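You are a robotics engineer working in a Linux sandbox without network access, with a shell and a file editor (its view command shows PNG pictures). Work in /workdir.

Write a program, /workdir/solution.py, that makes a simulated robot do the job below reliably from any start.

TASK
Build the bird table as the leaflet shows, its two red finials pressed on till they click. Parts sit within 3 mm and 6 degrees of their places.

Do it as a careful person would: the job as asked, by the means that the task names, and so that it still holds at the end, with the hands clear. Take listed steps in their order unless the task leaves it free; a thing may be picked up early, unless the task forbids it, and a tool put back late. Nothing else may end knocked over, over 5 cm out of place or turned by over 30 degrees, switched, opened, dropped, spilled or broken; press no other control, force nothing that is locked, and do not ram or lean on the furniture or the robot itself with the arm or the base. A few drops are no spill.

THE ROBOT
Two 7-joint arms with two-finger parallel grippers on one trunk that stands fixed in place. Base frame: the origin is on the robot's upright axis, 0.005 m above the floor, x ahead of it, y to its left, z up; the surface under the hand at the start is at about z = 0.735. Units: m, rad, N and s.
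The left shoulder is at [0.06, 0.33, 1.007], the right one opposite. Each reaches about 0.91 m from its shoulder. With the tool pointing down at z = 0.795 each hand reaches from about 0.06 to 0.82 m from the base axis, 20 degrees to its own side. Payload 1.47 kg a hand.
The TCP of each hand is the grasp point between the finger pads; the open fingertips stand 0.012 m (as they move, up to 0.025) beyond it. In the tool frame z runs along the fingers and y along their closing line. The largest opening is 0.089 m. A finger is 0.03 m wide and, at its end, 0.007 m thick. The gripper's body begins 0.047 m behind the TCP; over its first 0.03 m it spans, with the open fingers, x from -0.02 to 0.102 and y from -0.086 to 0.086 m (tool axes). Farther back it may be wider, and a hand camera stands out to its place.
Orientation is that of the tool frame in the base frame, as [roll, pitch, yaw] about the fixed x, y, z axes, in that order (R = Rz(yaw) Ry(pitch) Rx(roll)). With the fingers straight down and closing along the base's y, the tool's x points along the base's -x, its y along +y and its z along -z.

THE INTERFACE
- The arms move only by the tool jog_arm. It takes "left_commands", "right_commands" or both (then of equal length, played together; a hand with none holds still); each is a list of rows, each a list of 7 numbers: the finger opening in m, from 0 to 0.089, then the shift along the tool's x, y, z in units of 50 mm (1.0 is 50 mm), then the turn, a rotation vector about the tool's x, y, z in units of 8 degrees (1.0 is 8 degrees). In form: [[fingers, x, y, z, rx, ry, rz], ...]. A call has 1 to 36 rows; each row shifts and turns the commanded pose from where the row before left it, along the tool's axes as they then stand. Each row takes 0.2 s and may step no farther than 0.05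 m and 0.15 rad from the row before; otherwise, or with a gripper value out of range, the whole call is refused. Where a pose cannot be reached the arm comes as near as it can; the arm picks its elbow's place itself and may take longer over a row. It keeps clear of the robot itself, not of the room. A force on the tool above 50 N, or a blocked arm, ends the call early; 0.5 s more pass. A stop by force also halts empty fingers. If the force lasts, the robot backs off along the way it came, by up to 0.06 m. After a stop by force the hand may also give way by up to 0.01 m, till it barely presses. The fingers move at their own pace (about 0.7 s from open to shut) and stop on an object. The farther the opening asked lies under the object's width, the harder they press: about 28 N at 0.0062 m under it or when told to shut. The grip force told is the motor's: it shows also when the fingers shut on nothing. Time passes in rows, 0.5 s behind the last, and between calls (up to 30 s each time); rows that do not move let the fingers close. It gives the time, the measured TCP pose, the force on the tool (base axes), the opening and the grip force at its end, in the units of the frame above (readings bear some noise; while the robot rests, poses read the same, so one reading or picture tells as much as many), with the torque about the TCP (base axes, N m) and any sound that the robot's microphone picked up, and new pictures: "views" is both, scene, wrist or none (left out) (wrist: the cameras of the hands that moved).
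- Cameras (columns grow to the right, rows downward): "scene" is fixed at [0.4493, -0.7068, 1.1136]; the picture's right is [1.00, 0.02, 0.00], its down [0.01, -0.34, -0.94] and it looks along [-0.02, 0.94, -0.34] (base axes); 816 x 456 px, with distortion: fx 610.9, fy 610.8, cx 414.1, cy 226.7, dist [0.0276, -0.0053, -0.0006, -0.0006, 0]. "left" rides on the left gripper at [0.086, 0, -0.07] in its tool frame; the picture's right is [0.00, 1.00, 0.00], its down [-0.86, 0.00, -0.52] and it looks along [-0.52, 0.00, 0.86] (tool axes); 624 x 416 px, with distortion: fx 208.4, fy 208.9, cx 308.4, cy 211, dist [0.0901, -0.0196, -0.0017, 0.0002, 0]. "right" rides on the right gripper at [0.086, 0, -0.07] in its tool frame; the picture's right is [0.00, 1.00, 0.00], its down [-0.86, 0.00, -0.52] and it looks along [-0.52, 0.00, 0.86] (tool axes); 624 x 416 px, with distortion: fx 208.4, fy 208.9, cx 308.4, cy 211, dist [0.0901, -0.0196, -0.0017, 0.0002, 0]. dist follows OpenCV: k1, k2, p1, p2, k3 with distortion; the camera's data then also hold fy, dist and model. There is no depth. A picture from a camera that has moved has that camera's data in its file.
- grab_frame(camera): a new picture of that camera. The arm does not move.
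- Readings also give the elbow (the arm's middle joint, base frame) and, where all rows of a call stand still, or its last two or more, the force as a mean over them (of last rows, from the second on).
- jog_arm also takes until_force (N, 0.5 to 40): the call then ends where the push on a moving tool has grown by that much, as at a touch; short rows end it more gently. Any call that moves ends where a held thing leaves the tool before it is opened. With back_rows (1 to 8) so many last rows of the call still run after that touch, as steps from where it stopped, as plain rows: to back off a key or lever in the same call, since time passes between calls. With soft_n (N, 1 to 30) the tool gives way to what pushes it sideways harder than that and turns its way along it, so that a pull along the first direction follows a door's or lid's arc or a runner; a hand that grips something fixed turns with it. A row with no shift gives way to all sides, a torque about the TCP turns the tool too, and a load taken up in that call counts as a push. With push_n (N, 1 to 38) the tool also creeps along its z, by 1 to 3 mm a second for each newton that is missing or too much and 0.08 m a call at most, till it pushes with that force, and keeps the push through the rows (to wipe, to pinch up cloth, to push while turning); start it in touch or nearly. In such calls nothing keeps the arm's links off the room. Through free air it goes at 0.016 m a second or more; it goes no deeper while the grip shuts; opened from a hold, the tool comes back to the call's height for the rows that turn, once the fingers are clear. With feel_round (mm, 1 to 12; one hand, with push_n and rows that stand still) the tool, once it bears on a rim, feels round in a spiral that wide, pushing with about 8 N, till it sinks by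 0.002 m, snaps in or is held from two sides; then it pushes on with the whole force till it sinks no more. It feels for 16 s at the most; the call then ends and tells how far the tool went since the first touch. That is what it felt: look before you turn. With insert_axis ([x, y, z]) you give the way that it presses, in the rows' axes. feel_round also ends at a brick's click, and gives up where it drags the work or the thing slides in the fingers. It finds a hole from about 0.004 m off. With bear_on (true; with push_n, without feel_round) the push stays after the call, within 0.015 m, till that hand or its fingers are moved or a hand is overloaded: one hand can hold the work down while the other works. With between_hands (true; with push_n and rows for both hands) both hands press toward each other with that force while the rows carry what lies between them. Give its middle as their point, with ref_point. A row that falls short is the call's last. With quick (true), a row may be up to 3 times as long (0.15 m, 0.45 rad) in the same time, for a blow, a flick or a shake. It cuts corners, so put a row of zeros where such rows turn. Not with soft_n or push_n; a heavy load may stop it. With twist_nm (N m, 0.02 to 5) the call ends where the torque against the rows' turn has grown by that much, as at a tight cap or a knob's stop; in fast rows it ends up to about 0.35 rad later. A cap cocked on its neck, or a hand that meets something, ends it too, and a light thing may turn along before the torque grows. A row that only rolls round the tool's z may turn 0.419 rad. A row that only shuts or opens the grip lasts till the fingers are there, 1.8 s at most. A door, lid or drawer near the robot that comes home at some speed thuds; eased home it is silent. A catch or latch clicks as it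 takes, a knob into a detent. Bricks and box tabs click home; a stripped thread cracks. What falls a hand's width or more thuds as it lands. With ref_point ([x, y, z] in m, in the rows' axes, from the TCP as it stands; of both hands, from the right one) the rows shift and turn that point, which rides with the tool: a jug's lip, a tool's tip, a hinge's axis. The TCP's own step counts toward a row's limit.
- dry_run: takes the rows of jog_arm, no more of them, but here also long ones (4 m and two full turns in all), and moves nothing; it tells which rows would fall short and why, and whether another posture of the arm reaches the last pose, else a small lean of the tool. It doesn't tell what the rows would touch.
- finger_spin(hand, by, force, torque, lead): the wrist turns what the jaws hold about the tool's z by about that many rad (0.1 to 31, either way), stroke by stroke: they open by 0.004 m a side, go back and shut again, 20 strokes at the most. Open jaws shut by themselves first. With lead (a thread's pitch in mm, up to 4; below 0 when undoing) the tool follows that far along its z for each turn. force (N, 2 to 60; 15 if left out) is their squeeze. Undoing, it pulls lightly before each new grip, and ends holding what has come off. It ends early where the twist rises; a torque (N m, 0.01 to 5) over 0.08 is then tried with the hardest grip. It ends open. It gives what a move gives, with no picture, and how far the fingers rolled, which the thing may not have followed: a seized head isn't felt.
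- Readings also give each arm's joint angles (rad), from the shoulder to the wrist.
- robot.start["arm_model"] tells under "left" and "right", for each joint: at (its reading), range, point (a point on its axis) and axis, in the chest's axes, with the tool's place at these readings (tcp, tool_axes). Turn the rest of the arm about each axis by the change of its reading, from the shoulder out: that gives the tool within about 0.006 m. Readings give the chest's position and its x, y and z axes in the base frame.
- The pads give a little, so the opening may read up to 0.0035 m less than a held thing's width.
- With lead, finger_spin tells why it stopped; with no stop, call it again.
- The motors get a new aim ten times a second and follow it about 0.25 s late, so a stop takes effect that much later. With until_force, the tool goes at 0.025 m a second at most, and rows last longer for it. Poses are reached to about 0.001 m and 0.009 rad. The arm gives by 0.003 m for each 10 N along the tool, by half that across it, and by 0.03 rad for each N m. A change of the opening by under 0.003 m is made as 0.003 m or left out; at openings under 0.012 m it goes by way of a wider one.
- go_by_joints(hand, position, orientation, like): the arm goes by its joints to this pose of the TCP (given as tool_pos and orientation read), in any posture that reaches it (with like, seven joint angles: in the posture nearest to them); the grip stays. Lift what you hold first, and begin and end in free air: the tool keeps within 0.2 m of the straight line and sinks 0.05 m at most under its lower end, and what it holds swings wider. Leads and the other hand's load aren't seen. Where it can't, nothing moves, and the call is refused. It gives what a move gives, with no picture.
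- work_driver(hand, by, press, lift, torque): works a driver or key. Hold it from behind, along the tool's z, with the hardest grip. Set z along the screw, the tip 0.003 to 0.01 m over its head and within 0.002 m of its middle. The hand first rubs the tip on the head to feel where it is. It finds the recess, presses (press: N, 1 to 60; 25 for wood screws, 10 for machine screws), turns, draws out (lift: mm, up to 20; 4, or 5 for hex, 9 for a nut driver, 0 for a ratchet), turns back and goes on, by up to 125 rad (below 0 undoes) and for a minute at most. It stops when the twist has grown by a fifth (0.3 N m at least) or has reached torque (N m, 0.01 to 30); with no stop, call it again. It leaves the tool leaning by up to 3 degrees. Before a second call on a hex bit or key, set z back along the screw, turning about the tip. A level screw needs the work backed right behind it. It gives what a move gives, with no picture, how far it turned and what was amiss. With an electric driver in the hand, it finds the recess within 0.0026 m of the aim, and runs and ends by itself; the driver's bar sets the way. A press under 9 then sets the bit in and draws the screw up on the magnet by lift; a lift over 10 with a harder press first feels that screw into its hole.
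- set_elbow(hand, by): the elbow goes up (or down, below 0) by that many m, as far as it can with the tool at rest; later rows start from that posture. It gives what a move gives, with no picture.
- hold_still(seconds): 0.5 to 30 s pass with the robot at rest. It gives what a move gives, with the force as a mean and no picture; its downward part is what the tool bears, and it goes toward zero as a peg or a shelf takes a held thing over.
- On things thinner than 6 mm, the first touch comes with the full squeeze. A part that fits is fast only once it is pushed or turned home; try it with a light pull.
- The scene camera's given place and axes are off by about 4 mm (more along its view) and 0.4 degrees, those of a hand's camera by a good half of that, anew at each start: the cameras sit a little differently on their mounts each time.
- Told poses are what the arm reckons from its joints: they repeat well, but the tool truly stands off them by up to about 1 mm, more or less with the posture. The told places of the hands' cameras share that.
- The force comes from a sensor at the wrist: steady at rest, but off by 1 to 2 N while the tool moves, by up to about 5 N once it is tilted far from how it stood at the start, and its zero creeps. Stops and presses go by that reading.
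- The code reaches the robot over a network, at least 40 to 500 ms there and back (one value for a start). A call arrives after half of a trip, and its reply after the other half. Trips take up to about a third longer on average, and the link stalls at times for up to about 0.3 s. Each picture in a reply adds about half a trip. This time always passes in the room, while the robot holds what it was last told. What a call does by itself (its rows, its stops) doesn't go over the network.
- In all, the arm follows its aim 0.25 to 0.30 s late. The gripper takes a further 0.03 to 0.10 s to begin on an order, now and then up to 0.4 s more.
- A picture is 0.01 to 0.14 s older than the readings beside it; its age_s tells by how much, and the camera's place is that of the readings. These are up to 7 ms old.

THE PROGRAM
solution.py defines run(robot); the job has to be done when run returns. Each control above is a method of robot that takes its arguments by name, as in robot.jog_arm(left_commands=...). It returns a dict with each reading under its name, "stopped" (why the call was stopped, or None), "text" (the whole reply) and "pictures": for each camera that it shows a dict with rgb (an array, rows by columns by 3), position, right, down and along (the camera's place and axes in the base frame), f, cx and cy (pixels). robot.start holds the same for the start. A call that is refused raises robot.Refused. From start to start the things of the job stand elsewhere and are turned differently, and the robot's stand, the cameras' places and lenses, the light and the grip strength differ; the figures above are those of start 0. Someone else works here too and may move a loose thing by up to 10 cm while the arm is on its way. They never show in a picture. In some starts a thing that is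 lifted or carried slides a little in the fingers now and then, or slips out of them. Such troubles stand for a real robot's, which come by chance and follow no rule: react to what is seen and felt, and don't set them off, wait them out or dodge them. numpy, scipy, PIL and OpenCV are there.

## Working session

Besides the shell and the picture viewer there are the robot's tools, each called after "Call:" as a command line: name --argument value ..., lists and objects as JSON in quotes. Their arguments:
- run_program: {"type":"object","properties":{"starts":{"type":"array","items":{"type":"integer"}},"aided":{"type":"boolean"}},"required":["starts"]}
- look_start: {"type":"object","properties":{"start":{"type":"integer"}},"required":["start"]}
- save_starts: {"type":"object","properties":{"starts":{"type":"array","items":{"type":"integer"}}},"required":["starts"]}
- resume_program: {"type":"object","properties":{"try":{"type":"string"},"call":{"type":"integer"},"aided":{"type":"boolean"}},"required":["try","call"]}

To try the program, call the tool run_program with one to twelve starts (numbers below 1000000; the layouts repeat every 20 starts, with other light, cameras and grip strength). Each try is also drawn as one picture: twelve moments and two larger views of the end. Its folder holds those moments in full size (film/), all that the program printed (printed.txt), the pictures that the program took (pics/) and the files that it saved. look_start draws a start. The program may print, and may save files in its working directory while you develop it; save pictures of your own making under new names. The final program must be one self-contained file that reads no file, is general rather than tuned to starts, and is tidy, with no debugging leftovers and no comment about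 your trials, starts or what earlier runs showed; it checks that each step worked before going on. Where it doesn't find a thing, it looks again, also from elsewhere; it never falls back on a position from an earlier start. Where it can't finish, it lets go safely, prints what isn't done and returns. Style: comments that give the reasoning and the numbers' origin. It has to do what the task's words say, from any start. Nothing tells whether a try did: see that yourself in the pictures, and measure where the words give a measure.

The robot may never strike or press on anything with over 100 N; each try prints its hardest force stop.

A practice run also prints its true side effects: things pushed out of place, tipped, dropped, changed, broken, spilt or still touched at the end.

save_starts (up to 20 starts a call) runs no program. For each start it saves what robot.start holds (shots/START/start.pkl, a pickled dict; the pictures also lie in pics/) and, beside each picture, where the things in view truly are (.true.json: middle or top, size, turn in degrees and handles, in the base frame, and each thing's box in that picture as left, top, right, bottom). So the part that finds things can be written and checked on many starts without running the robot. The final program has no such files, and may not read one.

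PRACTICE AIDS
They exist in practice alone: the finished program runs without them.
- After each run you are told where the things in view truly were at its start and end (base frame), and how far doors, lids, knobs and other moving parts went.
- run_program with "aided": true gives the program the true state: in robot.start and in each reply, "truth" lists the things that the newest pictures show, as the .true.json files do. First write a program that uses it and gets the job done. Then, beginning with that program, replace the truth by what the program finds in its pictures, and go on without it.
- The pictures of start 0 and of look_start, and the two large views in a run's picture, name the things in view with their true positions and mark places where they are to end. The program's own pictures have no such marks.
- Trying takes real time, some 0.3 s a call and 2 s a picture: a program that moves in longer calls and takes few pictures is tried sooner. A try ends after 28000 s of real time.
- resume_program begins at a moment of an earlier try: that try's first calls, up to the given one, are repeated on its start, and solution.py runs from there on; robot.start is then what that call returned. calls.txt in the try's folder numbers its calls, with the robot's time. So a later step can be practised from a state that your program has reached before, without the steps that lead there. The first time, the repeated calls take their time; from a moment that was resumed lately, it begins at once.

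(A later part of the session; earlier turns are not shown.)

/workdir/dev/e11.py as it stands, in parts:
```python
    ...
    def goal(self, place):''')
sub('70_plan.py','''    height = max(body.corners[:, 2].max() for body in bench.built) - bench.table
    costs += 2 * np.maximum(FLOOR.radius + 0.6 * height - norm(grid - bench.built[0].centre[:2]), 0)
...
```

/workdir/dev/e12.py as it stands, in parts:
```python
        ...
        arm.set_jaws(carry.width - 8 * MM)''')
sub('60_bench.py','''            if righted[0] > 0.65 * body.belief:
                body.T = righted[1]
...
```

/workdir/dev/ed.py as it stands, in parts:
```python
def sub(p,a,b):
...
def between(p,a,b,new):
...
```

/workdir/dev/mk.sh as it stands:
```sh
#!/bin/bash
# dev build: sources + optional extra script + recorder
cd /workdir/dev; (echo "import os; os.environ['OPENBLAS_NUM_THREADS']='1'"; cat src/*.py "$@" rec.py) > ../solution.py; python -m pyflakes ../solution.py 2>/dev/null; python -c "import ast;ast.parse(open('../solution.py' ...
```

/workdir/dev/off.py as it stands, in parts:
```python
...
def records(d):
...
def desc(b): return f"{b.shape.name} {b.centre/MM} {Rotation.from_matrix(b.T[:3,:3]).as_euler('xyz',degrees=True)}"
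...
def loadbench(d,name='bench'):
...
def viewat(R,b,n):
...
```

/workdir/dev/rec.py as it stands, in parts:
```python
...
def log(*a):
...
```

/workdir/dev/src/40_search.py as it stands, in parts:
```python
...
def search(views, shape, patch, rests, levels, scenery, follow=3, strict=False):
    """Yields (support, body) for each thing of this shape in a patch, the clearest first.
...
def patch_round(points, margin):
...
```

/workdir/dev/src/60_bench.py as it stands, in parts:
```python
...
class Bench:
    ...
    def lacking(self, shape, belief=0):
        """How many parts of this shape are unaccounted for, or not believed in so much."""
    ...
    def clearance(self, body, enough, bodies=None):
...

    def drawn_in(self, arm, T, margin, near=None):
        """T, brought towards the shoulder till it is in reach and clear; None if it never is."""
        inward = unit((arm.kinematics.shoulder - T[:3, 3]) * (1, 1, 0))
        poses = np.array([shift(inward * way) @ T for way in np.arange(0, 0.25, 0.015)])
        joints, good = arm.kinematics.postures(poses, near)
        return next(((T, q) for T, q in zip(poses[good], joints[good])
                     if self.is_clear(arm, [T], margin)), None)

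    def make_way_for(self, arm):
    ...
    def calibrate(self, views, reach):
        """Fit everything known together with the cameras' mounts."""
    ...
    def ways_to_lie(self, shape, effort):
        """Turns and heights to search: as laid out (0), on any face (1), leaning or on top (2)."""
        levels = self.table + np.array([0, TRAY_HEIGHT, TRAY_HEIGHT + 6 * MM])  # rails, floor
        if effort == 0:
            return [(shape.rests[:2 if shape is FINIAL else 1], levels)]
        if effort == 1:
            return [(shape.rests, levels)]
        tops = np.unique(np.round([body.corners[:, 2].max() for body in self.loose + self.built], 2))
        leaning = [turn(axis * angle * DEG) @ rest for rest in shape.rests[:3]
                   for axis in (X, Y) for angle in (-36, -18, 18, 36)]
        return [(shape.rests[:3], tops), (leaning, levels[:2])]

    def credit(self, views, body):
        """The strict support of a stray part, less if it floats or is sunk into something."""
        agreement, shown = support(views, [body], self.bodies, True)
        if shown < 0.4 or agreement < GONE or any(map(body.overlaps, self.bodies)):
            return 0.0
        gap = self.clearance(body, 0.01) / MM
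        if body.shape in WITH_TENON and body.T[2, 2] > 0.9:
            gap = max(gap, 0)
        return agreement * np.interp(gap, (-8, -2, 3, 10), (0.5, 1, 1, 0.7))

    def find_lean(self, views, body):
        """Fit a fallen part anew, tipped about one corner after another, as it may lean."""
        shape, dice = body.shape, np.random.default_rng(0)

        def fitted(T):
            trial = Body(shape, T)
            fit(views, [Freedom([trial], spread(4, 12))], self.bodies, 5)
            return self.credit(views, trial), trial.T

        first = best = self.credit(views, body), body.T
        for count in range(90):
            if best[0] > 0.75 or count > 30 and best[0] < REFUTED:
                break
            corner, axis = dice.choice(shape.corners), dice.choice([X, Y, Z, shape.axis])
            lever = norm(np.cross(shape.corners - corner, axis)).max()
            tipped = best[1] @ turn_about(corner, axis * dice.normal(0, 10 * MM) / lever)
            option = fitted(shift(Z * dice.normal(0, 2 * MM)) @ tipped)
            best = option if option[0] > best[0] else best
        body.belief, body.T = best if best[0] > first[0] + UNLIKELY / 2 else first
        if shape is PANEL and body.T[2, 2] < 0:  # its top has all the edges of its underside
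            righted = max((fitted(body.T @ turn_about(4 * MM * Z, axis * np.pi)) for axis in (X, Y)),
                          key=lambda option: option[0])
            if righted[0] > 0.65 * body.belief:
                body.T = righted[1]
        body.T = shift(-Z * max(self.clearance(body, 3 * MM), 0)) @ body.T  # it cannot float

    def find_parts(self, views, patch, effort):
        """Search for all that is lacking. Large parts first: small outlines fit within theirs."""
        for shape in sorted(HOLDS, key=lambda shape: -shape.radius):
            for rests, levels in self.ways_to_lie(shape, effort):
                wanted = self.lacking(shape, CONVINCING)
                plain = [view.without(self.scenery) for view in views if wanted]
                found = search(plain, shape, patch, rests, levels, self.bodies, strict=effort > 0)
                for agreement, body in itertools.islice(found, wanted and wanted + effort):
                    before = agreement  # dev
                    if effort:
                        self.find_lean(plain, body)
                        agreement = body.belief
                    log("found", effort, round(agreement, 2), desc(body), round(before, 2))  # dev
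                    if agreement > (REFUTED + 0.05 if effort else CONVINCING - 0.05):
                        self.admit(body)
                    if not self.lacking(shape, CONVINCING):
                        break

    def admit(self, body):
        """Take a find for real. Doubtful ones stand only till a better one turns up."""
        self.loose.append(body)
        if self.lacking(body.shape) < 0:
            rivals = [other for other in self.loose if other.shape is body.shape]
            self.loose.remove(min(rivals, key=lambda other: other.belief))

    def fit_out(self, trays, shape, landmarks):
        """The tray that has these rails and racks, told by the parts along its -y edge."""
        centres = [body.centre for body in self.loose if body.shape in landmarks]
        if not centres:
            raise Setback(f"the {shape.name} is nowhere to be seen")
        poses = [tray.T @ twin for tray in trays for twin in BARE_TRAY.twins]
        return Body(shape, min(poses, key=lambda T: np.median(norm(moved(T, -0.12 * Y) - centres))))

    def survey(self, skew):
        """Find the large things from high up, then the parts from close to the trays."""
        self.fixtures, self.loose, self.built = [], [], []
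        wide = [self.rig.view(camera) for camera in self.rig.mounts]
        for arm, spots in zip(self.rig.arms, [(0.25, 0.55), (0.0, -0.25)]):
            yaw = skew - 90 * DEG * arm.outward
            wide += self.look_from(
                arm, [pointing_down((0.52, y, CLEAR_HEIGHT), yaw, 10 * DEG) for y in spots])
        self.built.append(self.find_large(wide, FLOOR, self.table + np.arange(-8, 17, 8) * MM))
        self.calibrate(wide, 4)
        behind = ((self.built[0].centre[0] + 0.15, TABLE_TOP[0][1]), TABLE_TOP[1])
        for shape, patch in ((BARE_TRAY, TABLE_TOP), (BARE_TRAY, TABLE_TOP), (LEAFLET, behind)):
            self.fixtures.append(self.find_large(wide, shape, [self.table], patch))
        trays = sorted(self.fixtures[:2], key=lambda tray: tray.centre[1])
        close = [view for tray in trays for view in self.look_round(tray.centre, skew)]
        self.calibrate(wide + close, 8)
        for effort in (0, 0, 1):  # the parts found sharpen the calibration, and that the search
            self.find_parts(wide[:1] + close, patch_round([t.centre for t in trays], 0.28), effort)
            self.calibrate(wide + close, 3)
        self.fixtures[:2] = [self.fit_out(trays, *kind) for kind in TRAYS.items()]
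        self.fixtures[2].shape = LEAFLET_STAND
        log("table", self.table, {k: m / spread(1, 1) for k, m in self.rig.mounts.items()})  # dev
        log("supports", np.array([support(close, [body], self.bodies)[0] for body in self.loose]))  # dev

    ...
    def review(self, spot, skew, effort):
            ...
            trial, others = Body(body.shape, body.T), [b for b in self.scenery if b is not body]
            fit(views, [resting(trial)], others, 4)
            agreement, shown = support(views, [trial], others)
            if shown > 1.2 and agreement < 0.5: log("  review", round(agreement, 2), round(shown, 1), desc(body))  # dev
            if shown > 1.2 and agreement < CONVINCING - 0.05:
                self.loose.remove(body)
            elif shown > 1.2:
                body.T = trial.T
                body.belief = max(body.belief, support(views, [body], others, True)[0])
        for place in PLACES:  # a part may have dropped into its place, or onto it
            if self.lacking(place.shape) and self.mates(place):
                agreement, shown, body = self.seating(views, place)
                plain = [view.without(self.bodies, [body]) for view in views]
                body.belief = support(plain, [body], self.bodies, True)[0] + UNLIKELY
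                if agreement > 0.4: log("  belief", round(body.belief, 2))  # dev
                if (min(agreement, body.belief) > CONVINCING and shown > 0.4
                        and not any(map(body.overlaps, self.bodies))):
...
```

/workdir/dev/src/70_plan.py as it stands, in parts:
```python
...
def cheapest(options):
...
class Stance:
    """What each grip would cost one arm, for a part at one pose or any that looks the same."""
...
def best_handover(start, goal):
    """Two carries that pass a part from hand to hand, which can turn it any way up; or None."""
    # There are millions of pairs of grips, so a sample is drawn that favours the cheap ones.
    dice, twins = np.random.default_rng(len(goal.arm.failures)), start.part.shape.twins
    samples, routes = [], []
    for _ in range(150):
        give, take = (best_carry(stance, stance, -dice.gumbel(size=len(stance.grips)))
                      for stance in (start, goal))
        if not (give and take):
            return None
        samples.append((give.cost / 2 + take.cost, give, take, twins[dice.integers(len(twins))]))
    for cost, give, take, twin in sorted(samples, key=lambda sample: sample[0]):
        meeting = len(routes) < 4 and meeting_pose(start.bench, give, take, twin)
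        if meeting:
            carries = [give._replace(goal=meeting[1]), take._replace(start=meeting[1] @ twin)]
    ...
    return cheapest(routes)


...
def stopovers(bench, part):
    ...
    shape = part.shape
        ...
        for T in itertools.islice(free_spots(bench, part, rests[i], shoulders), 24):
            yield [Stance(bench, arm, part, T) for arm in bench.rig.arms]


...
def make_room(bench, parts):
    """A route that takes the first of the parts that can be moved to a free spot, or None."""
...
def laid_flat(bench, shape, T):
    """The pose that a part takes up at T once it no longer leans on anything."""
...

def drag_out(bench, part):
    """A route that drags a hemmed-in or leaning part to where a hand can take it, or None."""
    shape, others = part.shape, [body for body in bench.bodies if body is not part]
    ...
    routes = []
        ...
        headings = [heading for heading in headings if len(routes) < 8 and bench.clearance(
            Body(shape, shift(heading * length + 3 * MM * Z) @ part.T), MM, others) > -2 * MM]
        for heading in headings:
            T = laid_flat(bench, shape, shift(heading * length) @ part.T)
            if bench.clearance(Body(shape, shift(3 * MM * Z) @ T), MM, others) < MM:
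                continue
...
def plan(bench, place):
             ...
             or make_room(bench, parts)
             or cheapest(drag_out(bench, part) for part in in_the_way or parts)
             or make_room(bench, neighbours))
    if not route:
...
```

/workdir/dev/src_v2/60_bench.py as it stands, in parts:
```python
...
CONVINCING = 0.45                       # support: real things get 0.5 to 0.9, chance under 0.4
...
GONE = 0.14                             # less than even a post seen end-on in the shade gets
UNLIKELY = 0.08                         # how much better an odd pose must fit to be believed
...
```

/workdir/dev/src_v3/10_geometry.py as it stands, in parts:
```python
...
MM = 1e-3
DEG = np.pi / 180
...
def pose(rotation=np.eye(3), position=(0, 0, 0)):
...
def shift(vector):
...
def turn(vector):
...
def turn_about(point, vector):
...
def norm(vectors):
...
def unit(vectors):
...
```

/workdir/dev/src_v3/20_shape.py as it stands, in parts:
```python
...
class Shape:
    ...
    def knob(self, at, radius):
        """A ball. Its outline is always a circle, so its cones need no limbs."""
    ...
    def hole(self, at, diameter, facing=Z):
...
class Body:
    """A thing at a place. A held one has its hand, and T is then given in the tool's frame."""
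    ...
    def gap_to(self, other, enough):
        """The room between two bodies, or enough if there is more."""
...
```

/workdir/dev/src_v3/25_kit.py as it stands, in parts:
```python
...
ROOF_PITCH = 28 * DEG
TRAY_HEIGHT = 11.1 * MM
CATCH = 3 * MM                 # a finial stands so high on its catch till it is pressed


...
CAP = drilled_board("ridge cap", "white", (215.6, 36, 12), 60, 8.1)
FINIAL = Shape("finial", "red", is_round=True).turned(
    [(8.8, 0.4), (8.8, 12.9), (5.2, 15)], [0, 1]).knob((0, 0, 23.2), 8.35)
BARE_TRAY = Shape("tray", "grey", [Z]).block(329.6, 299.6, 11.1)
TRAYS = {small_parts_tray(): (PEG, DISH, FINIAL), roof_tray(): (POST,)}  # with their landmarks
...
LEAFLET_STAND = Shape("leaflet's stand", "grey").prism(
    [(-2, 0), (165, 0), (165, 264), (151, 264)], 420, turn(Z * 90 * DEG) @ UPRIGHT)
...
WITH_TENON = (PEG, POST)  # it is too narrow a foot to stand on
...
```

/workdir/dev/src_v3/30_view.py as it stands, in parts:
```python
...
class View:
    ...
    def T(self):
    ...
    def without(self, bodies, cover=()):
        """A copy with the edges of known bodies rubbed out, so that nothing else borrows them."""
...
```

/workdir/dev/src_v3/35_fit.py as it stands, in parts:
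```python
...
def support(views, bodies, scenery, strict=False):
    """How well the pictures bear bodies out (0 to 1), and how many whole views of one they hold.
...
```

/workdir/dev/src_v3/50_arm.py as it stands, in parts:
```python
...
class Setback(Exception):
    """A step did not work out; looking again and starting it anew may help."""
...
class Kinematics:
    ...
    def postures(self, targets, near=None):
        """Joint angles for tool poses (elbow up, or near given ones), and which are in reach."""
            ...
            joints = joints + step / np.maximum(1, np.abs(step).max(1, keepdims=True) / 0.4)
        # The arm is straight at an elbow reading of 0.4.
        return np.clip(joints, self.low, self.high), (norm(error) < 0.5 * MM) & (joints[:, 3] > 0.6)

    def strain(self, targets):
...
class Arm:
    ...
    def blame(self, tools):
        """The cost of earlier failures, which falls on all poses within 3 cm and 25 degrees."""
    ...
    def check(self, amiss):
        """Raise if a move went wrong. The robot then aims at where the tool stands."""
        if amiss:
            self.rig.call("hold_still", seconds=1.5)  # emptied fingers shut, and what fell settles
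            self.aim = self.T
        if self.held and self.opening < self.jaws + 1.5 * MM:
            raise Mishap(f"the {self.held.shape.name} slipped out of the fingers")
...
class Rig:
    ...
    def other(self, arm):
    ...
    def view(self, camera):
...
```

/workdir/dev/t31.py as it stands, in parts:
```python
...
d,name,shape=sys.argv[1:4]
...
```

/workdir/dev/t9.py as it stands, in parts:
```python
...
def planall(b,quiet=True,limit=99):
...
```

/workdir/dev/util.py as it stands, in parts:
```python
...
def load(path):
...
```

View /workdir/tmp/a.png

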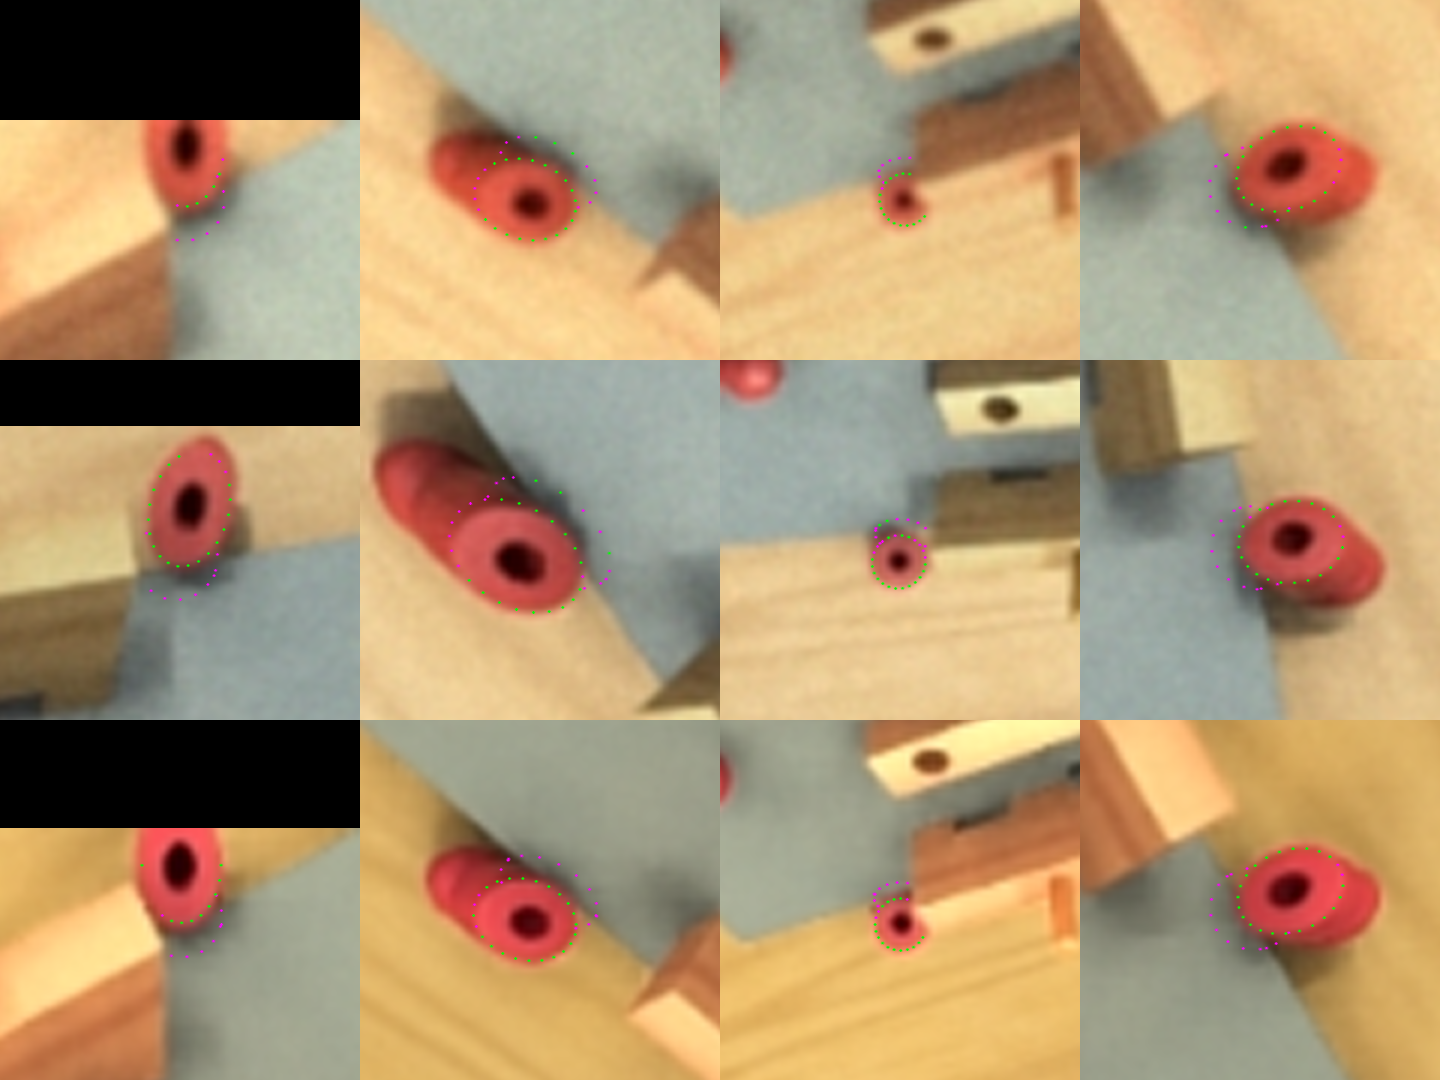

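```bash
cd /workdir/dev; cp -r src src_v4; sed -n 1,278p src/20_shape.py | sed -n '95,278p'
```

```text
        for i in rims:
            radius, height = profile[i]
            spokes = self._spokes(frame, 2 * int(2.6 * np.sqrt(radius) + 0.5))
            below, above = (spokes * n[0] + axis * n[1] for n in normals[i:i + 2])
            self._edge(origin + axis * height + spokes * radius, np.cross(axis, spokes),
                       above, below, False)
        for (r0, h0), (r1, h1) in zip(profile, profile[1:]):
            spokes = self._spokes(frame, 4 * int(r0 / 2 + 2))
            wall = self._between(spokes * r0 + axis * h0, spokes * r1 + axis * h1)
            self.skin = np.vstack([self.skin, (origin + wall.reshape(-1, 3)) * MM])
            count = int((h1 - h0) / 3 + 0.3)
            for t in (np.arange(count) + 0.5) / max(count, 1):
                point, radius = origin + axis * (h0 + t * (h1 - h0)), r0 + t * (r1 - r0)
                limb = np.r_[point * MM, axis, radius * MM, (r1 - r0) / (h1 - h0)]
                self.limbs = np.vstack([self.limbs, limb])
            if count:
                spokes = self._spokes(frame, SIDES)
                self._solid(origin + np.vstack([spokes * r0 + axis * h0, spokes * r1 + axis * h1]))
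        return self

    def knob(self, at, radius):
        """A ball. Its outline is always a circle, so its cones need no limbs."""
        angles, limbs = np.array([35, 72, 108, 140, 170]) * DEG, self.limbs
        self.turned(radius * np.c_[np.sin(angles), -np.cos(angles)], [], shift(at))
        self.limbs = limbs
        self.knobs.append((np.multiply(at, MM), radius * MM))
        return self

    def hole(self, at, diameter, facing=Z):
        spokes = self._spokes(pose(), 2 * int(2.6 * np.sqrt(diameter / 2) + 0.5))
        self._edge(at + spokes * diameter / 2, np.cross(Z, spokes), facing, -spokes, True)
        return self

    def groove(self, at, length, width):
        ends = at + np.array([(-1, -1, 0), (1, -1, 0), (1, 1, 0), (-1, 1, 0)]) * (length, width, 0) / 2
        for a, b in zip(ends, np.roll(ends, -1, 0)):
            self._line(a, b, Z, unit(np.cross(Z, b - a)), True)
        return self

    def centre(self):
        return (self.skin.min(0) + self.skin.max(0)) / 2

    def radius(self):
        return norm(self.skin - self.centre).max()

    def twins(self):
        """The moves that bring the shape back onto itself."""
        if self.is_round:
            return [turn(Z * angle * DEG) for angle in range(0, 360, 15)]
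        return [pose()] + [turn_about(self.centre, axis * np.pi) for axis in self.flips]

    def rests(self):
        """The ways it can lie on a flat top, as turns: upright first, then the lowest ones."""
        planes = ConvexHull(self.skin).equations
        depths = planes[:, :3] @ self.centre + planes[:, 3]
        feet = self.centre - depths[:, None] * planes[:, :3]
        stable = (feet @ planes[:, :3].T + planes[:, 3]).max(1) < 0.01 * MM
        rests = [pose()]
        for up in -planes[stable, :3][np.argsort(-depths[stable])]:
            if not any(self.same_way_up(up, rest[2, :3]) for rest in rests):
                rests.append(turn_onto(up, Z))
        return rests

    def same_way_up(self, one, other):
        if self.is_round:
            return abs(one[2] - other[2]) < 0.15
        return any(one @ twin[:3, :3] @ other > 0.98 for twin in self.twins)

    def apart(self, A, B):
        """How far the shape's ends move from pose A to the nearest pose that looks like B."""
        ends = self.centre + self.radius * np.array([Z, -Z] if self.is_round else [X, -X, Z / 4])
        twins = self.twins[:1] if self.is_round else self.twins
        return min(norm(moved(A, ends) - moved(B @ twin, ends)).max() for twin in twins)

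    def yaw_period(self, up):
        if self.is_round and abs(up[2]) > 0.9:
            return 0.0
        return np.pi if any(abs(axis @ up) > 0.9 for axis in self.flips) else 2 * np.pi

    def seen_from_above(self, up, count=72):
        """Points, directions and radii (0 for sharp ones) of edges that any high view shows."""
        points, tangents, first, second = (self.edges[:, i:i + 3] for i in (0, 3, 6, 9))
        shown = (first @ up > 0.3) | ((second @ up > 0.3) & (self.edges[:, 12] == 0))
        shown &= ~self.hides(up * 10, points, -0.25 * MM)
        rows = np.vstack([np.c_[points, tangents, np.zeros(len(points))][shown],
                          self.limbs[:, :7], self.limbs[:, :7] * (1, 1, 1, 1, 1, 1, -1)])
        for centre, radius in self.knobs:
            ways = self._spokes(turn_onto(Z, up), 16)
            rows = np.vstack([rows, np.c_[np.tile(centre, (16, 1)), ways, np.full(16, radius)]])
        weights = np.cumsum(np.where(np.abs(rows[:, 3:6] @ self.axis) < 0.9, 2, 1))  # ends tell more
        rows = rows[np.searchsorted(weights, np.linspace(1, weights[-1], min(count, weights[-1])))]
        return rows[:, :3], rows[:, 3:6], rows[:, 6]

    def contour(self, eye):
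        """Edges that face the eye: points, tangents, directions off the material, kinds."""
        points, tangents, first, second = (self.edges[:, i:i + 3] for i in (0, 3, 6, 9))
        mouth = self.edges[:, 12] > 0
        sight = unit(eye - points)
        a, b = (sight * first).sum(1), (sight * second).sum(1)
        shown = np.where(mouth, a > 0.2, (a > 0) | (b > 0))
        kinds = np.where(mouth, MOUTH, np.where((a > 0) & (b > 0), CREASE, OUTLINE))
        outward = np.where(mouth[:, None], second, first + second)
        found = [(points[shown], tangents[shown], outward[shown], kinds[shown])]

        # A cone's outline runs where its surface normal is square to the line of sight.
        centre, axis, radius, slope = np.split(self.limbs, [3, 6, 7], 1)
        along = ((eye - centre) * axis).sum(1, keepdims=True)
        across = eye - centre - along * axis
        cosine = (radius + slope * along) / (norm(across)[:, None] + 1e-9)
        shown = np.abs(cosine[:, 0]) < 0.9
        sine = np.sqrt(1 - np.minimum(cosine ** 2, 1))
        near = unit(across)
        side = np.cross(axis, near)
        for spoke in (cosine * near + sine * side, cosine * near - sine * side):
            found.append(((centre + radius * spoke)[shown], unit(axis + slope * spoke)[shown],
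                          spoke[shown], np.full(shown.sum(), OUTLINE)))
        for centre, radius in self.knobs:
            sight = unit(eye - centre)
            spokes = self._spokes(turn_onto(Z, sight), 24)
            found.append((centre + radius * spokes, np.cross(sight, spokes), spokes,
                          np.full(len(spokes), OUTLINE)))
        return [np.concatenate(column) for column in zip(*found)]

    def hides(self, eye, points, margin):
        """Which points lie behind the solids, grown by margin (all in the shape's frame)."""
        rays = points - eye
        to_bound = self.bounds[:, :3] - eye
        miss = norm(to_bound) ** 2 - np.maximum(unit(rays) @ to_bound.T, 0) ** 2
        ray, solid = np.nonzero(miss < (self.bounds[:, 3] + abs(margin)) ** 2)
        room = (margin - self.solids[..., 3] - self.solids[..., :3] @ eye)[solid]
        speed = np.einsum("nkj,nj->nk", self.solids[solid, :, :3], rays[ray]) + 1e-12
        enter = np.where(speed < 0, room / speed, 0).max(1)
        leave = np.where(speed > 0, room / speed, 1).min(1)
        hit = (enter > 0) & (enter < np.minimum(leave, 1))  # a camera looks out of its own case
        return np.bincount(ray[hit], minlength=len(points)) > 0


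class Body:
    """A thing at a place. A held one has its hand, and T is then given in the tool's frame."""

    def __init__(self, shape, T, hand=None):
        self.shape, self.T, self.hand = shape, T, hand
        self.belief = 1.0  # a stray part has the support with which it was found

    @property
    def centre(self):
        return moved(self.T, self.shape.centre)

    @property
    def corners(self):
        return moved(self.T, self.shape.corners)

    def distance(self, points, solids=slice(None)):
        """How far each point lies outside the solids, at least (below 0: inside)."""
        planes = self.shape.solids[solids].reshape(-1, 4) @ inverse(self.T)
        heights = planes[:, :3] @ points.T + planes[:, 3:]
        return heights.reshape(-1, SIDES + 2, len(points)).max(1).min(0)

    def gap_to(self, other, enough):
        """The room between two bodies, or enough if there is more."""
        if norm(self.centre - other.centre) > self.shape.radius + other.shape.radius + enough:
            return enough
        mine, theirs = self.shape.bounds, other.shape.bounds
        spans = norm(moved(self.T, mine[:, None, :3]) - moved(other.T, theirs[:, :3]))
        close = spans < mine[:, 3:] + theirs[:, 3] + enough
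        if not close.any():
            return enough
        return min(enough, other.distance(self.corners, close.any(0)).min(),
                   self.distance(moved(other.T, other.shape.skin), close.any(1)).min())

    def overlaps(self, other):
        """Whether much of one body lies inside the other; a tenon in its hole does not count."""
        return norm(self.centre - other.centre) < self.shape.radius + other.shape.radius and any(
            np.mean(a.distance(moved(b.T, b.shape.bulk)) < 0) > 0.27
            for a, b in ((self, other), (other, self)))

    def seen_at(self, view):
        return view.tools[self.hand] @ self.T if self.hand else self.T
```

```bash
cd /workdir/dev; cat > e13.py <<'EOF'
from ed import *
B='60_bench.py'
sub('25_kit.py',"[0, 1]).knob((0, 0, 23.2), 8.35)","[0, 1]).knob((0, 0, 23.2), 8.35).hole((0, 0, 0.4), 7, -Z)")
sub('20_shape.py',"# a stray part has the support with which it was found","# a loose part has the credit with which it was found")
between(B,"    def credit(self","    def find_lean",'''    def trusted(self, shape):
        """All that is known, save doubtful parts of this shape, which may have been misread."""
        return [body for body in self.bodies if body.shape is not shape or body.belief >= CONVINCING]

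    def credit(self, views, body):
        """The strict support of a loose part, less if it floats or is sunk into something."""
        others = [other for other in self.trusted(body.shape) if other is not body]
        agreement, shown = support(views, [body], others, True)
        if shown < 0.4 or agreement < GONE or any(map(body.overlaps, others)):
            return 0.0
        if body.shape is CAP and body.gap_to(self.fixtures[2], 0.01) < 0.01:
            agreement *= 0.6  # the leaflet's white borders look much like it
        gap = self.clearance(body, 0.01, others) / MM
        if body.shape in WITH_TENON and body.T[2, 2] > 0.9:
            gap = max(gap, 0)
        return agreement * np.interp(gap, (-8, -2, 3, 10), (0.5, 1, 1, 0.7))

''')
sub(B,"        body.T = shift(-Z * max(self.clearance(body, 3 * MM), 0)) @ body.T  # it cannot float\n",
"        hovering = self.clearance(body, 3 * MM, self.trusted(shape))\n        body.T = shift(-Z * max(hovering, 0)) @ body.T\n")
sub(B,'''                wanted = self.lacking(shape, CONVINCING)
                plain = [view.without(self.scenery) for view in views if wanted]
                found = search(plain, shape, patch, rests, levels, self.bodies, strict=effort > 0)
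''','''                wanted, known = self.lacking(shape, CONVINCING), self.trusted(shape)
                plain = [view.without(known) for view in views if wanted]
                found = search(plain, shape, patch, rests, levels, known, strict=effort > 0)
''')
between(B,"    def admit(self","    def fit_out",'''    def admit(self, body):
        """Take a find for real. Doubtful ones stand only till a better one turns up."""
        rivals = [other for other in self.loose if other.shape is body.shape]
        doubles = [other for other in rivals if body.gap_to(other, MM) < -3 * MM]
        self.loose.append(body)
        if doubles or self.lacking(body.shape) < 0:
            self.loose.remove(min([body] + (doubles or rivals), key=lambda other: other.belief))

''')
between(B,"        for effort in (0, 0, 1):","        log(\"table\"",'''        views, patch = wide[:1] + close, patch_round([tray.centre for tray in trays], 0.28)
        for _ in range(2):  # the parts found sharpen the calibration, and that the search
            self.find_parts(views, patch, 0)
            self.calibrate(wide + close, 3)
        self.fixtures[:2] = [self.fit_out(trays, *kind) for kind in TRAYS.items()]
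        self.fixtures[2].shape = LEAFLET_STAND
        for body in self.loose:
            body.belief = self.credit(close, body)
        log("beliefs", np.array([body.belief for body in self.loose]))  # dev
        for effort in (1, 2):
            self.find_parts(views, patch, effort)
''')
sub(B,"max(body.belief, support(views, [body], others, True)[0])","max(body.belief, self.credit(views, body))")
EOF
python e13.py; grep -n "def without" -A22 src/30_view.py; python t13.py 031_start117 | tail -12;  python t13.py 031_start116 | tail -8
```

```text
80:    def without(self, bodies, cover=()):
81-        """A copy with the edges of known bodies rubbed out, so that nothing else borrows them."""
82-        kept = np.ones(self.rgb.shape[:2], np.uint8)
83-        for body in bodies:
84-            trace = Trace(self, body, [*bodies, *cover], 0)
85-            if len(trace):
86-                # Along an edge the points lie up to 11 mm apart.
87-                stroke = trace.normals[:, ::-1] * (1, -1) * norm(trace.gain)[:, None] * 5 * MM
88-                ends = np.stack([trace.pixels - stroke, trace.pixels + stroke], 1)
89-                cv2.polylines(kept, np.rint(ends).astype(np.int32), False, 0, 2)
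90-        plain = copy.copy(self)
91-        plain.dx, plain.dy = self.dx * kept[..., None], self.dy * kept[..., None]
92-        return plain
93-
94-
95-class Trace:
96-    """A body's visible edges in one view, and the picture's edges found across them."""
97-
98-    def __init__(self, view, body, others, reach):
99-        self.view, self.body = view, body
100-        T = body.seen_at(view)
101-        eye = moved(inverse(T), view.T[:3, 3])
102-        local, tangents, outward, kinds = body.shape.contour(eye)
found 1 0.18 apple peg [817.55  76.87 746.06] [ 120.89   79.54 -146.14] 0.21
found 1 0.22 apple peg [827.16 180.32 769.08] [-12.02   4.91  -6.78] 0.18
found 1 0.58 finial [ 777.28 -298.4   751.07] [-29.11 -40.93  13.75] 0.43
found 2 0.14 apple peg [773.07 -31.88 823.06] [ 0.  0. -0.] 0.2
found 2 0.12 apple peg [669.23 -60.9  910.33] [0.   0.   0.01] 0.18
found 2 0.12 apple peg [552.75 202.71 880.81] [133.69  77.56  51.32] 0.17
found 2 0.21 apple peg [809.38 154.6  753.43] [ 19.61  53.38 164.04] 0.28
found 2 0.19 apple peg [813.32 157.42 764.83] [159.08  51.77  73.9 ] 0.25
found 2 0.32 apple peg [834.24  17.33 768.72] [ -6.26 -21.81 173.73] 0.22
table 0.7347416182499851 {'scene': array([-3.97, -0.98,  5.57,  0.36,  0.1 , -0.12]), 'left': array([ 0.46, -1.19,  0.13, -0.27,  0.02,  0.04]), 'right': array([ 0.47,  2.4 , -4.23,  0.09,  0.23,  0.13])}
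supports [0.62 0.63 0.77 0.61 0.85 0.83 0.68 0.68 0.63 0.6  0.62 0.62 0.76 0.71 0.74 0.69 0.7  0.53 0.63 0.64]
031_start117 lack [] 514 s ['0.58', '0.59', '0.51', '0.77'] supports [0.62 0.63 0.77 0.61 0.85 0.83 0.68 0.68 0.63 0.6  0.62 0.62 0.76 0.71 0.74 0.69 0.7  0.53 0.63 0.64] ['289', '256', '203']
Still running in the background as job /tmp/bash_jobs.1000/cc7fabf1b268 (pid 15659).
```

```bash
cd /workdir/dev; kill -- -$(cat /tmp/bash_jobs.1000/cc7fabf1b268/pid); cat > t36.py <<'EOF'
import os; os.environ['OPENBLAS_NUM_THREADS']='1'
from off import *
def surveyviews(d):
    R=records(d); b=loadbench(d)
    n=pickle.load(open(f'/workdir/runs/{d}/bench.pkl','rb'))['n']
    ns=[i for i in range(1,n+1) if R[i][0]=='grab_frame']
    return b,[viewat(R,b,i) for i in ns[:1]+ns[-8:]]
if __name__=='__main__':
  for d in sys.argv[1:]:
    b,V=surveyviews(d)
    print([(x.shape.name[:6],round(float(b.credit(V[1:],x)),2)) for x in b.loose])
    print([r[2,:3] for r in FINIAL.rests])
    x=[x for x in b.loose if x.shape is FINIAL][-1]; b.loose.remove(x)
    P=[v.without(b.bodies) for v in V]
    for ang in (0,20,40,60):
        t=Body(FINIAL,shift((0.777,-0.298,0.751))@turn(Y*(180-ang)*DEG)@shift(-FINIAL.centre)); t0=time.time(); b.find_lean(P,t); print(round(t.belief,2),desc(t),t.T[:3,2],round(time.time()-t0))
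EOF
python t36.py 031_start117 019_start97 018_start77
```

```text
[('roof p', 0.6), ('roof p', 0.61), ('ridge ', 0.75), ('ridge ', 0.6), ('wall p', 0.82), ('wall p', 0.8), ('gable', 0.64), ('gable', 0.64), ('post', 0.51), ('post', 0.51), ('post', 0.54), ('post', 0.55), ('long s', 0.69), ('long s', 0.61), ('short ', 0.69), ('short ', 0.66), ('apple ', 0.0), ('seed d', 0.56), ('finial', 0.63), ('finial', 0.38)]
[array([0., 0., 1.]), array([-0.99, -0.13, -0.07]), array([-0., -0., -1.])]
0.66 finial [ 780.84 -300.77  747.5 ] [-131.2    17.48 -131.42] [ 0.7  -0.35 -0.63] 3
0.67 finial [ 780.8  -300.76  747.41] [-166.06   49.85  171.53] [ 0.7  -0.35 -0.63] 3
0.66 finial [ 780.82 -300.75  747.4 ] [-165.91   49.94  171.63] [ 0.7  -0.35 -0.62] 3
0.67 finial [ 780.87 -300.77  747.44] [-168.02   50.17  169.23] [ 0.7  -0.34 -0.63] 3
[('roof p', 0.62), ('roof p', 0.6), ('ridge ', 0.75), ('ridge ', 0.62), ('wall p', 0.81), ('wall p', 0.82), ('gable', 0.65), ('gable', 0.66), ('post', 0.57), ('post', 0.43), ('post', 0.55), ('post', 0.46), ('long s', 0.68), ('long s', 0.69), ('short ', 0.76), ('short ', 0.69), ('apple ', 0.0), ('seed d', 0.64), ('finial', 0.65), ('finial', 0.34)]
[array([0., 0., 1.]), array([-0.99, -0.13, -0.07]), array([-0., -0., -1.])]
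0.24 finial [ 769.23 -298.15  759.03] [ 155.12   29.62 -170.06] [ 0.37  0.49 -0.79] 1
0.25 finial [ 768.1  -298.69  758.24] [ 155.43   44.23 -165.04] [ 0.51  0.57 -0.65] 1
0.66 finial [ 780.37 -299.62  747.37] [-156.64   46.78 -177.35] [ 0.69 -0.37 -0.63] 3
0.67 finial [ 780.34 -299.79  747.46] [-140.72   36.41 -153.65] [ 0.69 -0.36 -0.62] 3
[('roof p', 0.63), ('roof p', 0.59), ('ridge ', 0.75), ('ridge ', 0.72), ('wall p', 0.89), ('wall p', 0.89), ('gable', 0.72), ('gable', 0.7), ('post', 0.57), ('post', 0.57), ('post', 0.48), ('post', 0.57), ('long s', 0.81), ('long s', 0.72), ('short ', 0.82), ('short ', 0.73), ('apple ', 0.0), ('seed d', 0.58), ('finial', 0.68), ('finial', 0.36)]
[array([0., 0., 1.]), array([-0.99, -0.13, -0.07]), array([-0., -0., -1.])]
0.22 finial [ 767.55 -296.44  760.51] [152.15  24.61 145.52] [ 0.57  0.18 -0.8 ] 1
0.72 finial [ 781.48 -300.52  747.46] [-154.83   46.54 -174.15] [ 0.7  -0.36 -0.62] 3
0.72 finial [ 781.45 -300.52  747.5 ] [155.44  46.38 120.48] [ 0.69 -0.36 -0.63] 3
0.73 finial [ 781.5  -300.49  747.62] [-130.7    16.29 -130.95] [ 0.69 -0.36 -0.63] 3
```

```bash
cd /workdir/dev; cat > e14.py <<'EOF'
from ed import *
B='60_bench.py'
sub(B,'''        if shown < 0.4 or agreement < GONE or any(map(body.overlaps, others)):
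            return 0.0
''','''        if shown < 0.4 or agreement < GONE:
            return 0.0
        if body.shape in WITH_TENON and body.T[2, 2] > 0.99:  # it stands in a hole
            return agreement * (1 if self.clearance(body, MM, others) < 0 else 0.7)
        if any(map(body.overlaps, others)):
            return 0.0
''')
sub(B,'''        if body.shape in WITH_TENON and body.T[2, 2] > 0.9:
            gap = max(gap, 0)
''','')
sub(B,"(-8, -2, 3, 10)","(-6, -2, 3, 10)")
sub(B,"            body.belief = self.credit(close, body)\n","            body.belief = self.credit(close, body) + UNLIKELY\n")
sub(B,'''            option = fitted(shift(Z * dice''','''            if shape.is_round and count % 8 == 7:  # its two ends are easily mixed up
                tipped = best[1] @ turn_about(shape.centre, X * np.pi)
            option = fitted(shift(Z * dice''')
# arms keep off the columns
A='50_arm.py'
sub(A,'''        # The arm is straight at an elbow reading of 0.4.
        return np.clip(joints, self.low, self.high), (norm(error) < 0.5 * MM) & (joints[:, 3] > 0.6)
''','''        good = (norm(error) < 0.5 * MM) & (joints[:, 3] > 0.6)  # at 0.4 the elbow is straight
        # The robot keeps the wrist off the columns on which the two arms stand.
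        for column, berth in ((self.shoulder, 0.13), (self.shoulder * (1, -1, 1), 0.26)):
            good &= norm((points[:, 4:] - column)[..., :2]).min(1) > berth
        return np.clip(joints, self.low, self.high), good
''')
sub(A,'''            self.aim = self.T
        if self.held and''','''            aim, self.aim = self.aim, self.T
        if self.held and''')
sub(A,'''        if amiss:
            raise Setback(f"the {self.side} arm fell short")''','''        if amiss:
            self.failures.append((aim, Setback.blame))
            raise Setback(f"the {self.side} arm fell short")''')
between(B,"    def drawn_in","        return next(((T, q)",'''    def drawn_in(self, arm, T, margin, near=None):
        """T, brought to or from the shoulder till it is in reach and clear; None if it never is."""
        inward = unit((arm.kinematics.shoulder - T[:3, 3]) * (1, 1, 0))
        ways = 0.015 * np.r_[0:17, -1:-9:-1]
        poses = np.array([shift(inward * way) @ T for way in ways])
        joints, good = arm.kinematics.postures(poses, near)
        good &= arm.blame(poses) < Setback.blame
''')
P='70_plan.py'
sub(P,'''def drag_out(bench, part):
    """A route that drags a hemmed-in or leaning part to where a hand can take it, or None."""''','''def drag_out(bench, part, climb):
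    """A route that drags a hemmed-in, leaning or far part to where a hand can take it, or None.

    On its way it may have to climb so high.
    """''')
sub(P,'''    routes = []
    for length in np.arange(0.02, 0.17, 0.02):''','''    routes, raised = [], shift(Z * (climb + 3 * MM))
    for length in np.arange(0.02, 0.17, 0.02):''')
sub(P,"shift(heading * length + 3 * MM * Z) @ part.T)","raised @ shift(heading * length) @ part.T)")
sub(P,"Body(shape, shift(3 * MM * Z) @ T), MM","Body(shape, raised @ T), MM")
sub(P,"[Stance(bench, arm, part, T) for arm in bench.rig.arms]\n            onward","[Stance(bench, arm, part, shift(Z * climb) @ T) for arm in bench.rig.arms]\n            onward")
sub(P,'''drag_out(bench, part) for part in in_the_way or parts)
             or make_room(bench, neighbours))''','''drag_out(bench, part, 0) for part in in_the_way or parts)
             or make_room(bench, neighbours)
             or cheapest(drag_out(bench, part, RAIL_HEIGHT) for part in in_the_way or parts))''')
sub('25_kit.py',"TRAY_HEIGHT = 11.1 * MM\n","TRAY_HEIGHT = 11.1 * MM\nRAIL_HEIGHT = 6 * MM           # of the strips on the trays\n")
sub(B,"TRAY_HEIGHT + 6 * MM])  # rails, floor","TRAY_HEIGHT + RAIL_HEIGHT])")
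EOF
python e14.py; (timeout 280 python t13.py 031_start117 | tail -7 ) & (timeout 280 python t13.py 031_start116 | tail -7); wait; python t31.py 031_start117 stuck "ridge cap" | tail -1
```

```text
found 0 0.57 finial [ 677.49 -314.36  755.19] [-116.42   81.64  -55.45] 0.57
found 0 0.41 finial [ 772.94 -296.21  748.16] [ 0.   -0.    1.61] 0.41
beliefs [0.7  0.71 0.83 0.69 0.92 0.9  0.73 0.73 0.62 0.6  0.64 0.65 0.8  0.7  0.79 0.76 0.73 0.64 0.73 0.4 ]
found 1 0.67 finial [ 780.83 -300.88  747.39] [151.3 -44.8  11.3] 0.43
table 0.7347416182499851 {'scene': array([-3.97, -0.98,  5.57,  0.36,  0.1 , -0.12]), 'left': array([ 0.46, -1.19,  0.13, -0.27,  0.02,  0.04]), 'right': array([ 0.47,  2.4 , -4.23,  0.09,  0.23,  0.13])}
supports [0.62 0.63 0.77 0.61 0.85 0.83 0.68 0.68 0.63 0.6  0.62 0.62 0.76 0.71 0.74 0.69 0.7  0.53 0.63 0.72]
031_start117 lack [] 50 s ['0.58', '0.59', '0.51', '0.77'] supports [0.62 0.63 0.77 0.61 0.85 0.83 0.68 0.68 0.63 0.6  0.62 0.62 0.76 0.71 0.74 0.69 0.7  0.53 0.63 0.72] ['267', '252', '198']
found 0 0.69 finial [ 539.87 -205.95  751.34] [-117.58   81.54   68.09] 0.69
found 0 0.62 finial [ 582.25 -241.15  750.83] [-114.63   81.67  176.69] 0.62
beliefs [0.74 0.7  0.08 0.76 0.93 0.95 0.77 0.77 0.73 0.69 0.65 0.6  0.9  0.9  0.89 0.93 0.82 0.77 0.85 0.78]
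found 1 0.68 ridge cap [666.67 546.57 748.24] [ 15.88  -3.65 103.12] 0.35
table 0.7316374936338698 {'scene': array([-0.45, -1.04,  6.4 , -0.19,  0.23, -0.09]), 'left': array([ 2.12,  0.44,  3.43, -0.06,  0.23, -0.09]), 'right': array([ 0.59,  1.02,  1.44, -0.21, -0.23, -0.06])}
supports [0.66 0.63 0.67 0.87 0.88 0.72 0.72 0.7  0.69 0.62 0.59 0.85 0.86 0.83 0.87 0.78 0.67 0.75 0.68 0.79]
031_start116 lack [] 52 s ['0.58', '0.67', '0.57', '0.84'] supports [0.66 0.63 0.67 0.87 0.88 0.72 0.72 0.7  0.69 0.62 0.59 0.85 0.86 0.83 0.87 0.78 0.67 0.75 0.68 0.79] ['288', '265', '212']
l[15, 15] 2.0 RELAY
```

```bash
cd /workdir/dev; cat > q3.py <<'EOF'
from t9 import *
b=loadbench('031_start117','stuck')
x=b.loose[-1]; x.T=shift((0.78083,-0.30088,0.74739))@pose(Rotation.from_euler('xyz',[151.3,-44.8,11.3],degrees=True).as_matrix())@shift(-FINIAL.centre)
b.loose[0].T=laid_flat(b,CAP,shift((-0.06,0,0))@b.loose[0].T); b.loose[0].T[2,3]+=0.006
planall(b,False)
EOF
(timeout 500 python q3.py; echo) & timeout 550 python t9.py 018_start84 019_start90 019_start91 019_start88 031_start118 031_start114 031_start112 > /workdir/tmp/o.txt; wait; cat /workdir/tmp/o.txt
```

```text
ridge cap l[0, 0] 0.9 0s | finial r[37, 90] l[90, 14] 12.5 52s | finial r[2, 3] 12.5 RELAY 45s | finial l[48, 45] 6.5 RELAY 16s | finial l[0, 0] 1.4 1s | 
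== 018_start84 20
wall plate l[15, 14] 4.0 0s | roof panel l[15, 12] 3.0 0s | ridge cap l[28, 29] 5.5 RELAY 3s | ridge cap l[0, 0] 1.1 0s | finial r[50, 45] 7.7 RELAY 23s | finial l[15, 14] 2.5 2s | finial r[2, 3] 11.8 RELAY 35s | finial l[48, 45] 6.6 RELAY 12s | finial l[0, 0] 1.5 1s | 
== 019_start90 20
apple peg r[30, 30] 3.4 1s | ridge beam l[15, 15] 3.4 0s | roof panel l[14, 13] 2.6 0s | finial l[48, 45] 7.2 RELAY 7s | finial l[0, 0] 1.8 1s | finial r[12, 11] 11.7 RELAY 21s | finial l[48, 45] 6.4 RELAY 7s | finial l[0, 0] 1.4 1s | 
== 019_start91 20
roof panel l[30, 2] 6.2 3s | finial r[2, 3] 11.7 RELAY 47s | finial l[48, 45] 6.7 RELAY 16s | finial l[0, 0] 1.5 2s | finial r[15, 46] l[46, 0] 10.3 54s | 
== 019_start88 20
roof panel l[30, 1] 5.5 2s | ridge cap l[14, 15] 4.1 4s | finial r[29, 30] 4.2 11s | finial r[4, 3] 12.8 RELAY 40s | finial l[48, 45] 6.6 RELAY 14s | finial l[0, 0] 1.5 1s | 
== 031_start118 20
finial l[50, 45] 7.1 RELAY 10s | finial l[0, 0] 1.4 1s | 
== 031_start114 20
roof panel l[0, 0] 5.8 RELAY 3s | roof panel r[0, 27] 2.4 0s | finial r[2, 45] l[45, 15] 10.3 89s | 
```

```bash
cd /workdir/dev; ./mk.sh
```

```text
(no output)
```

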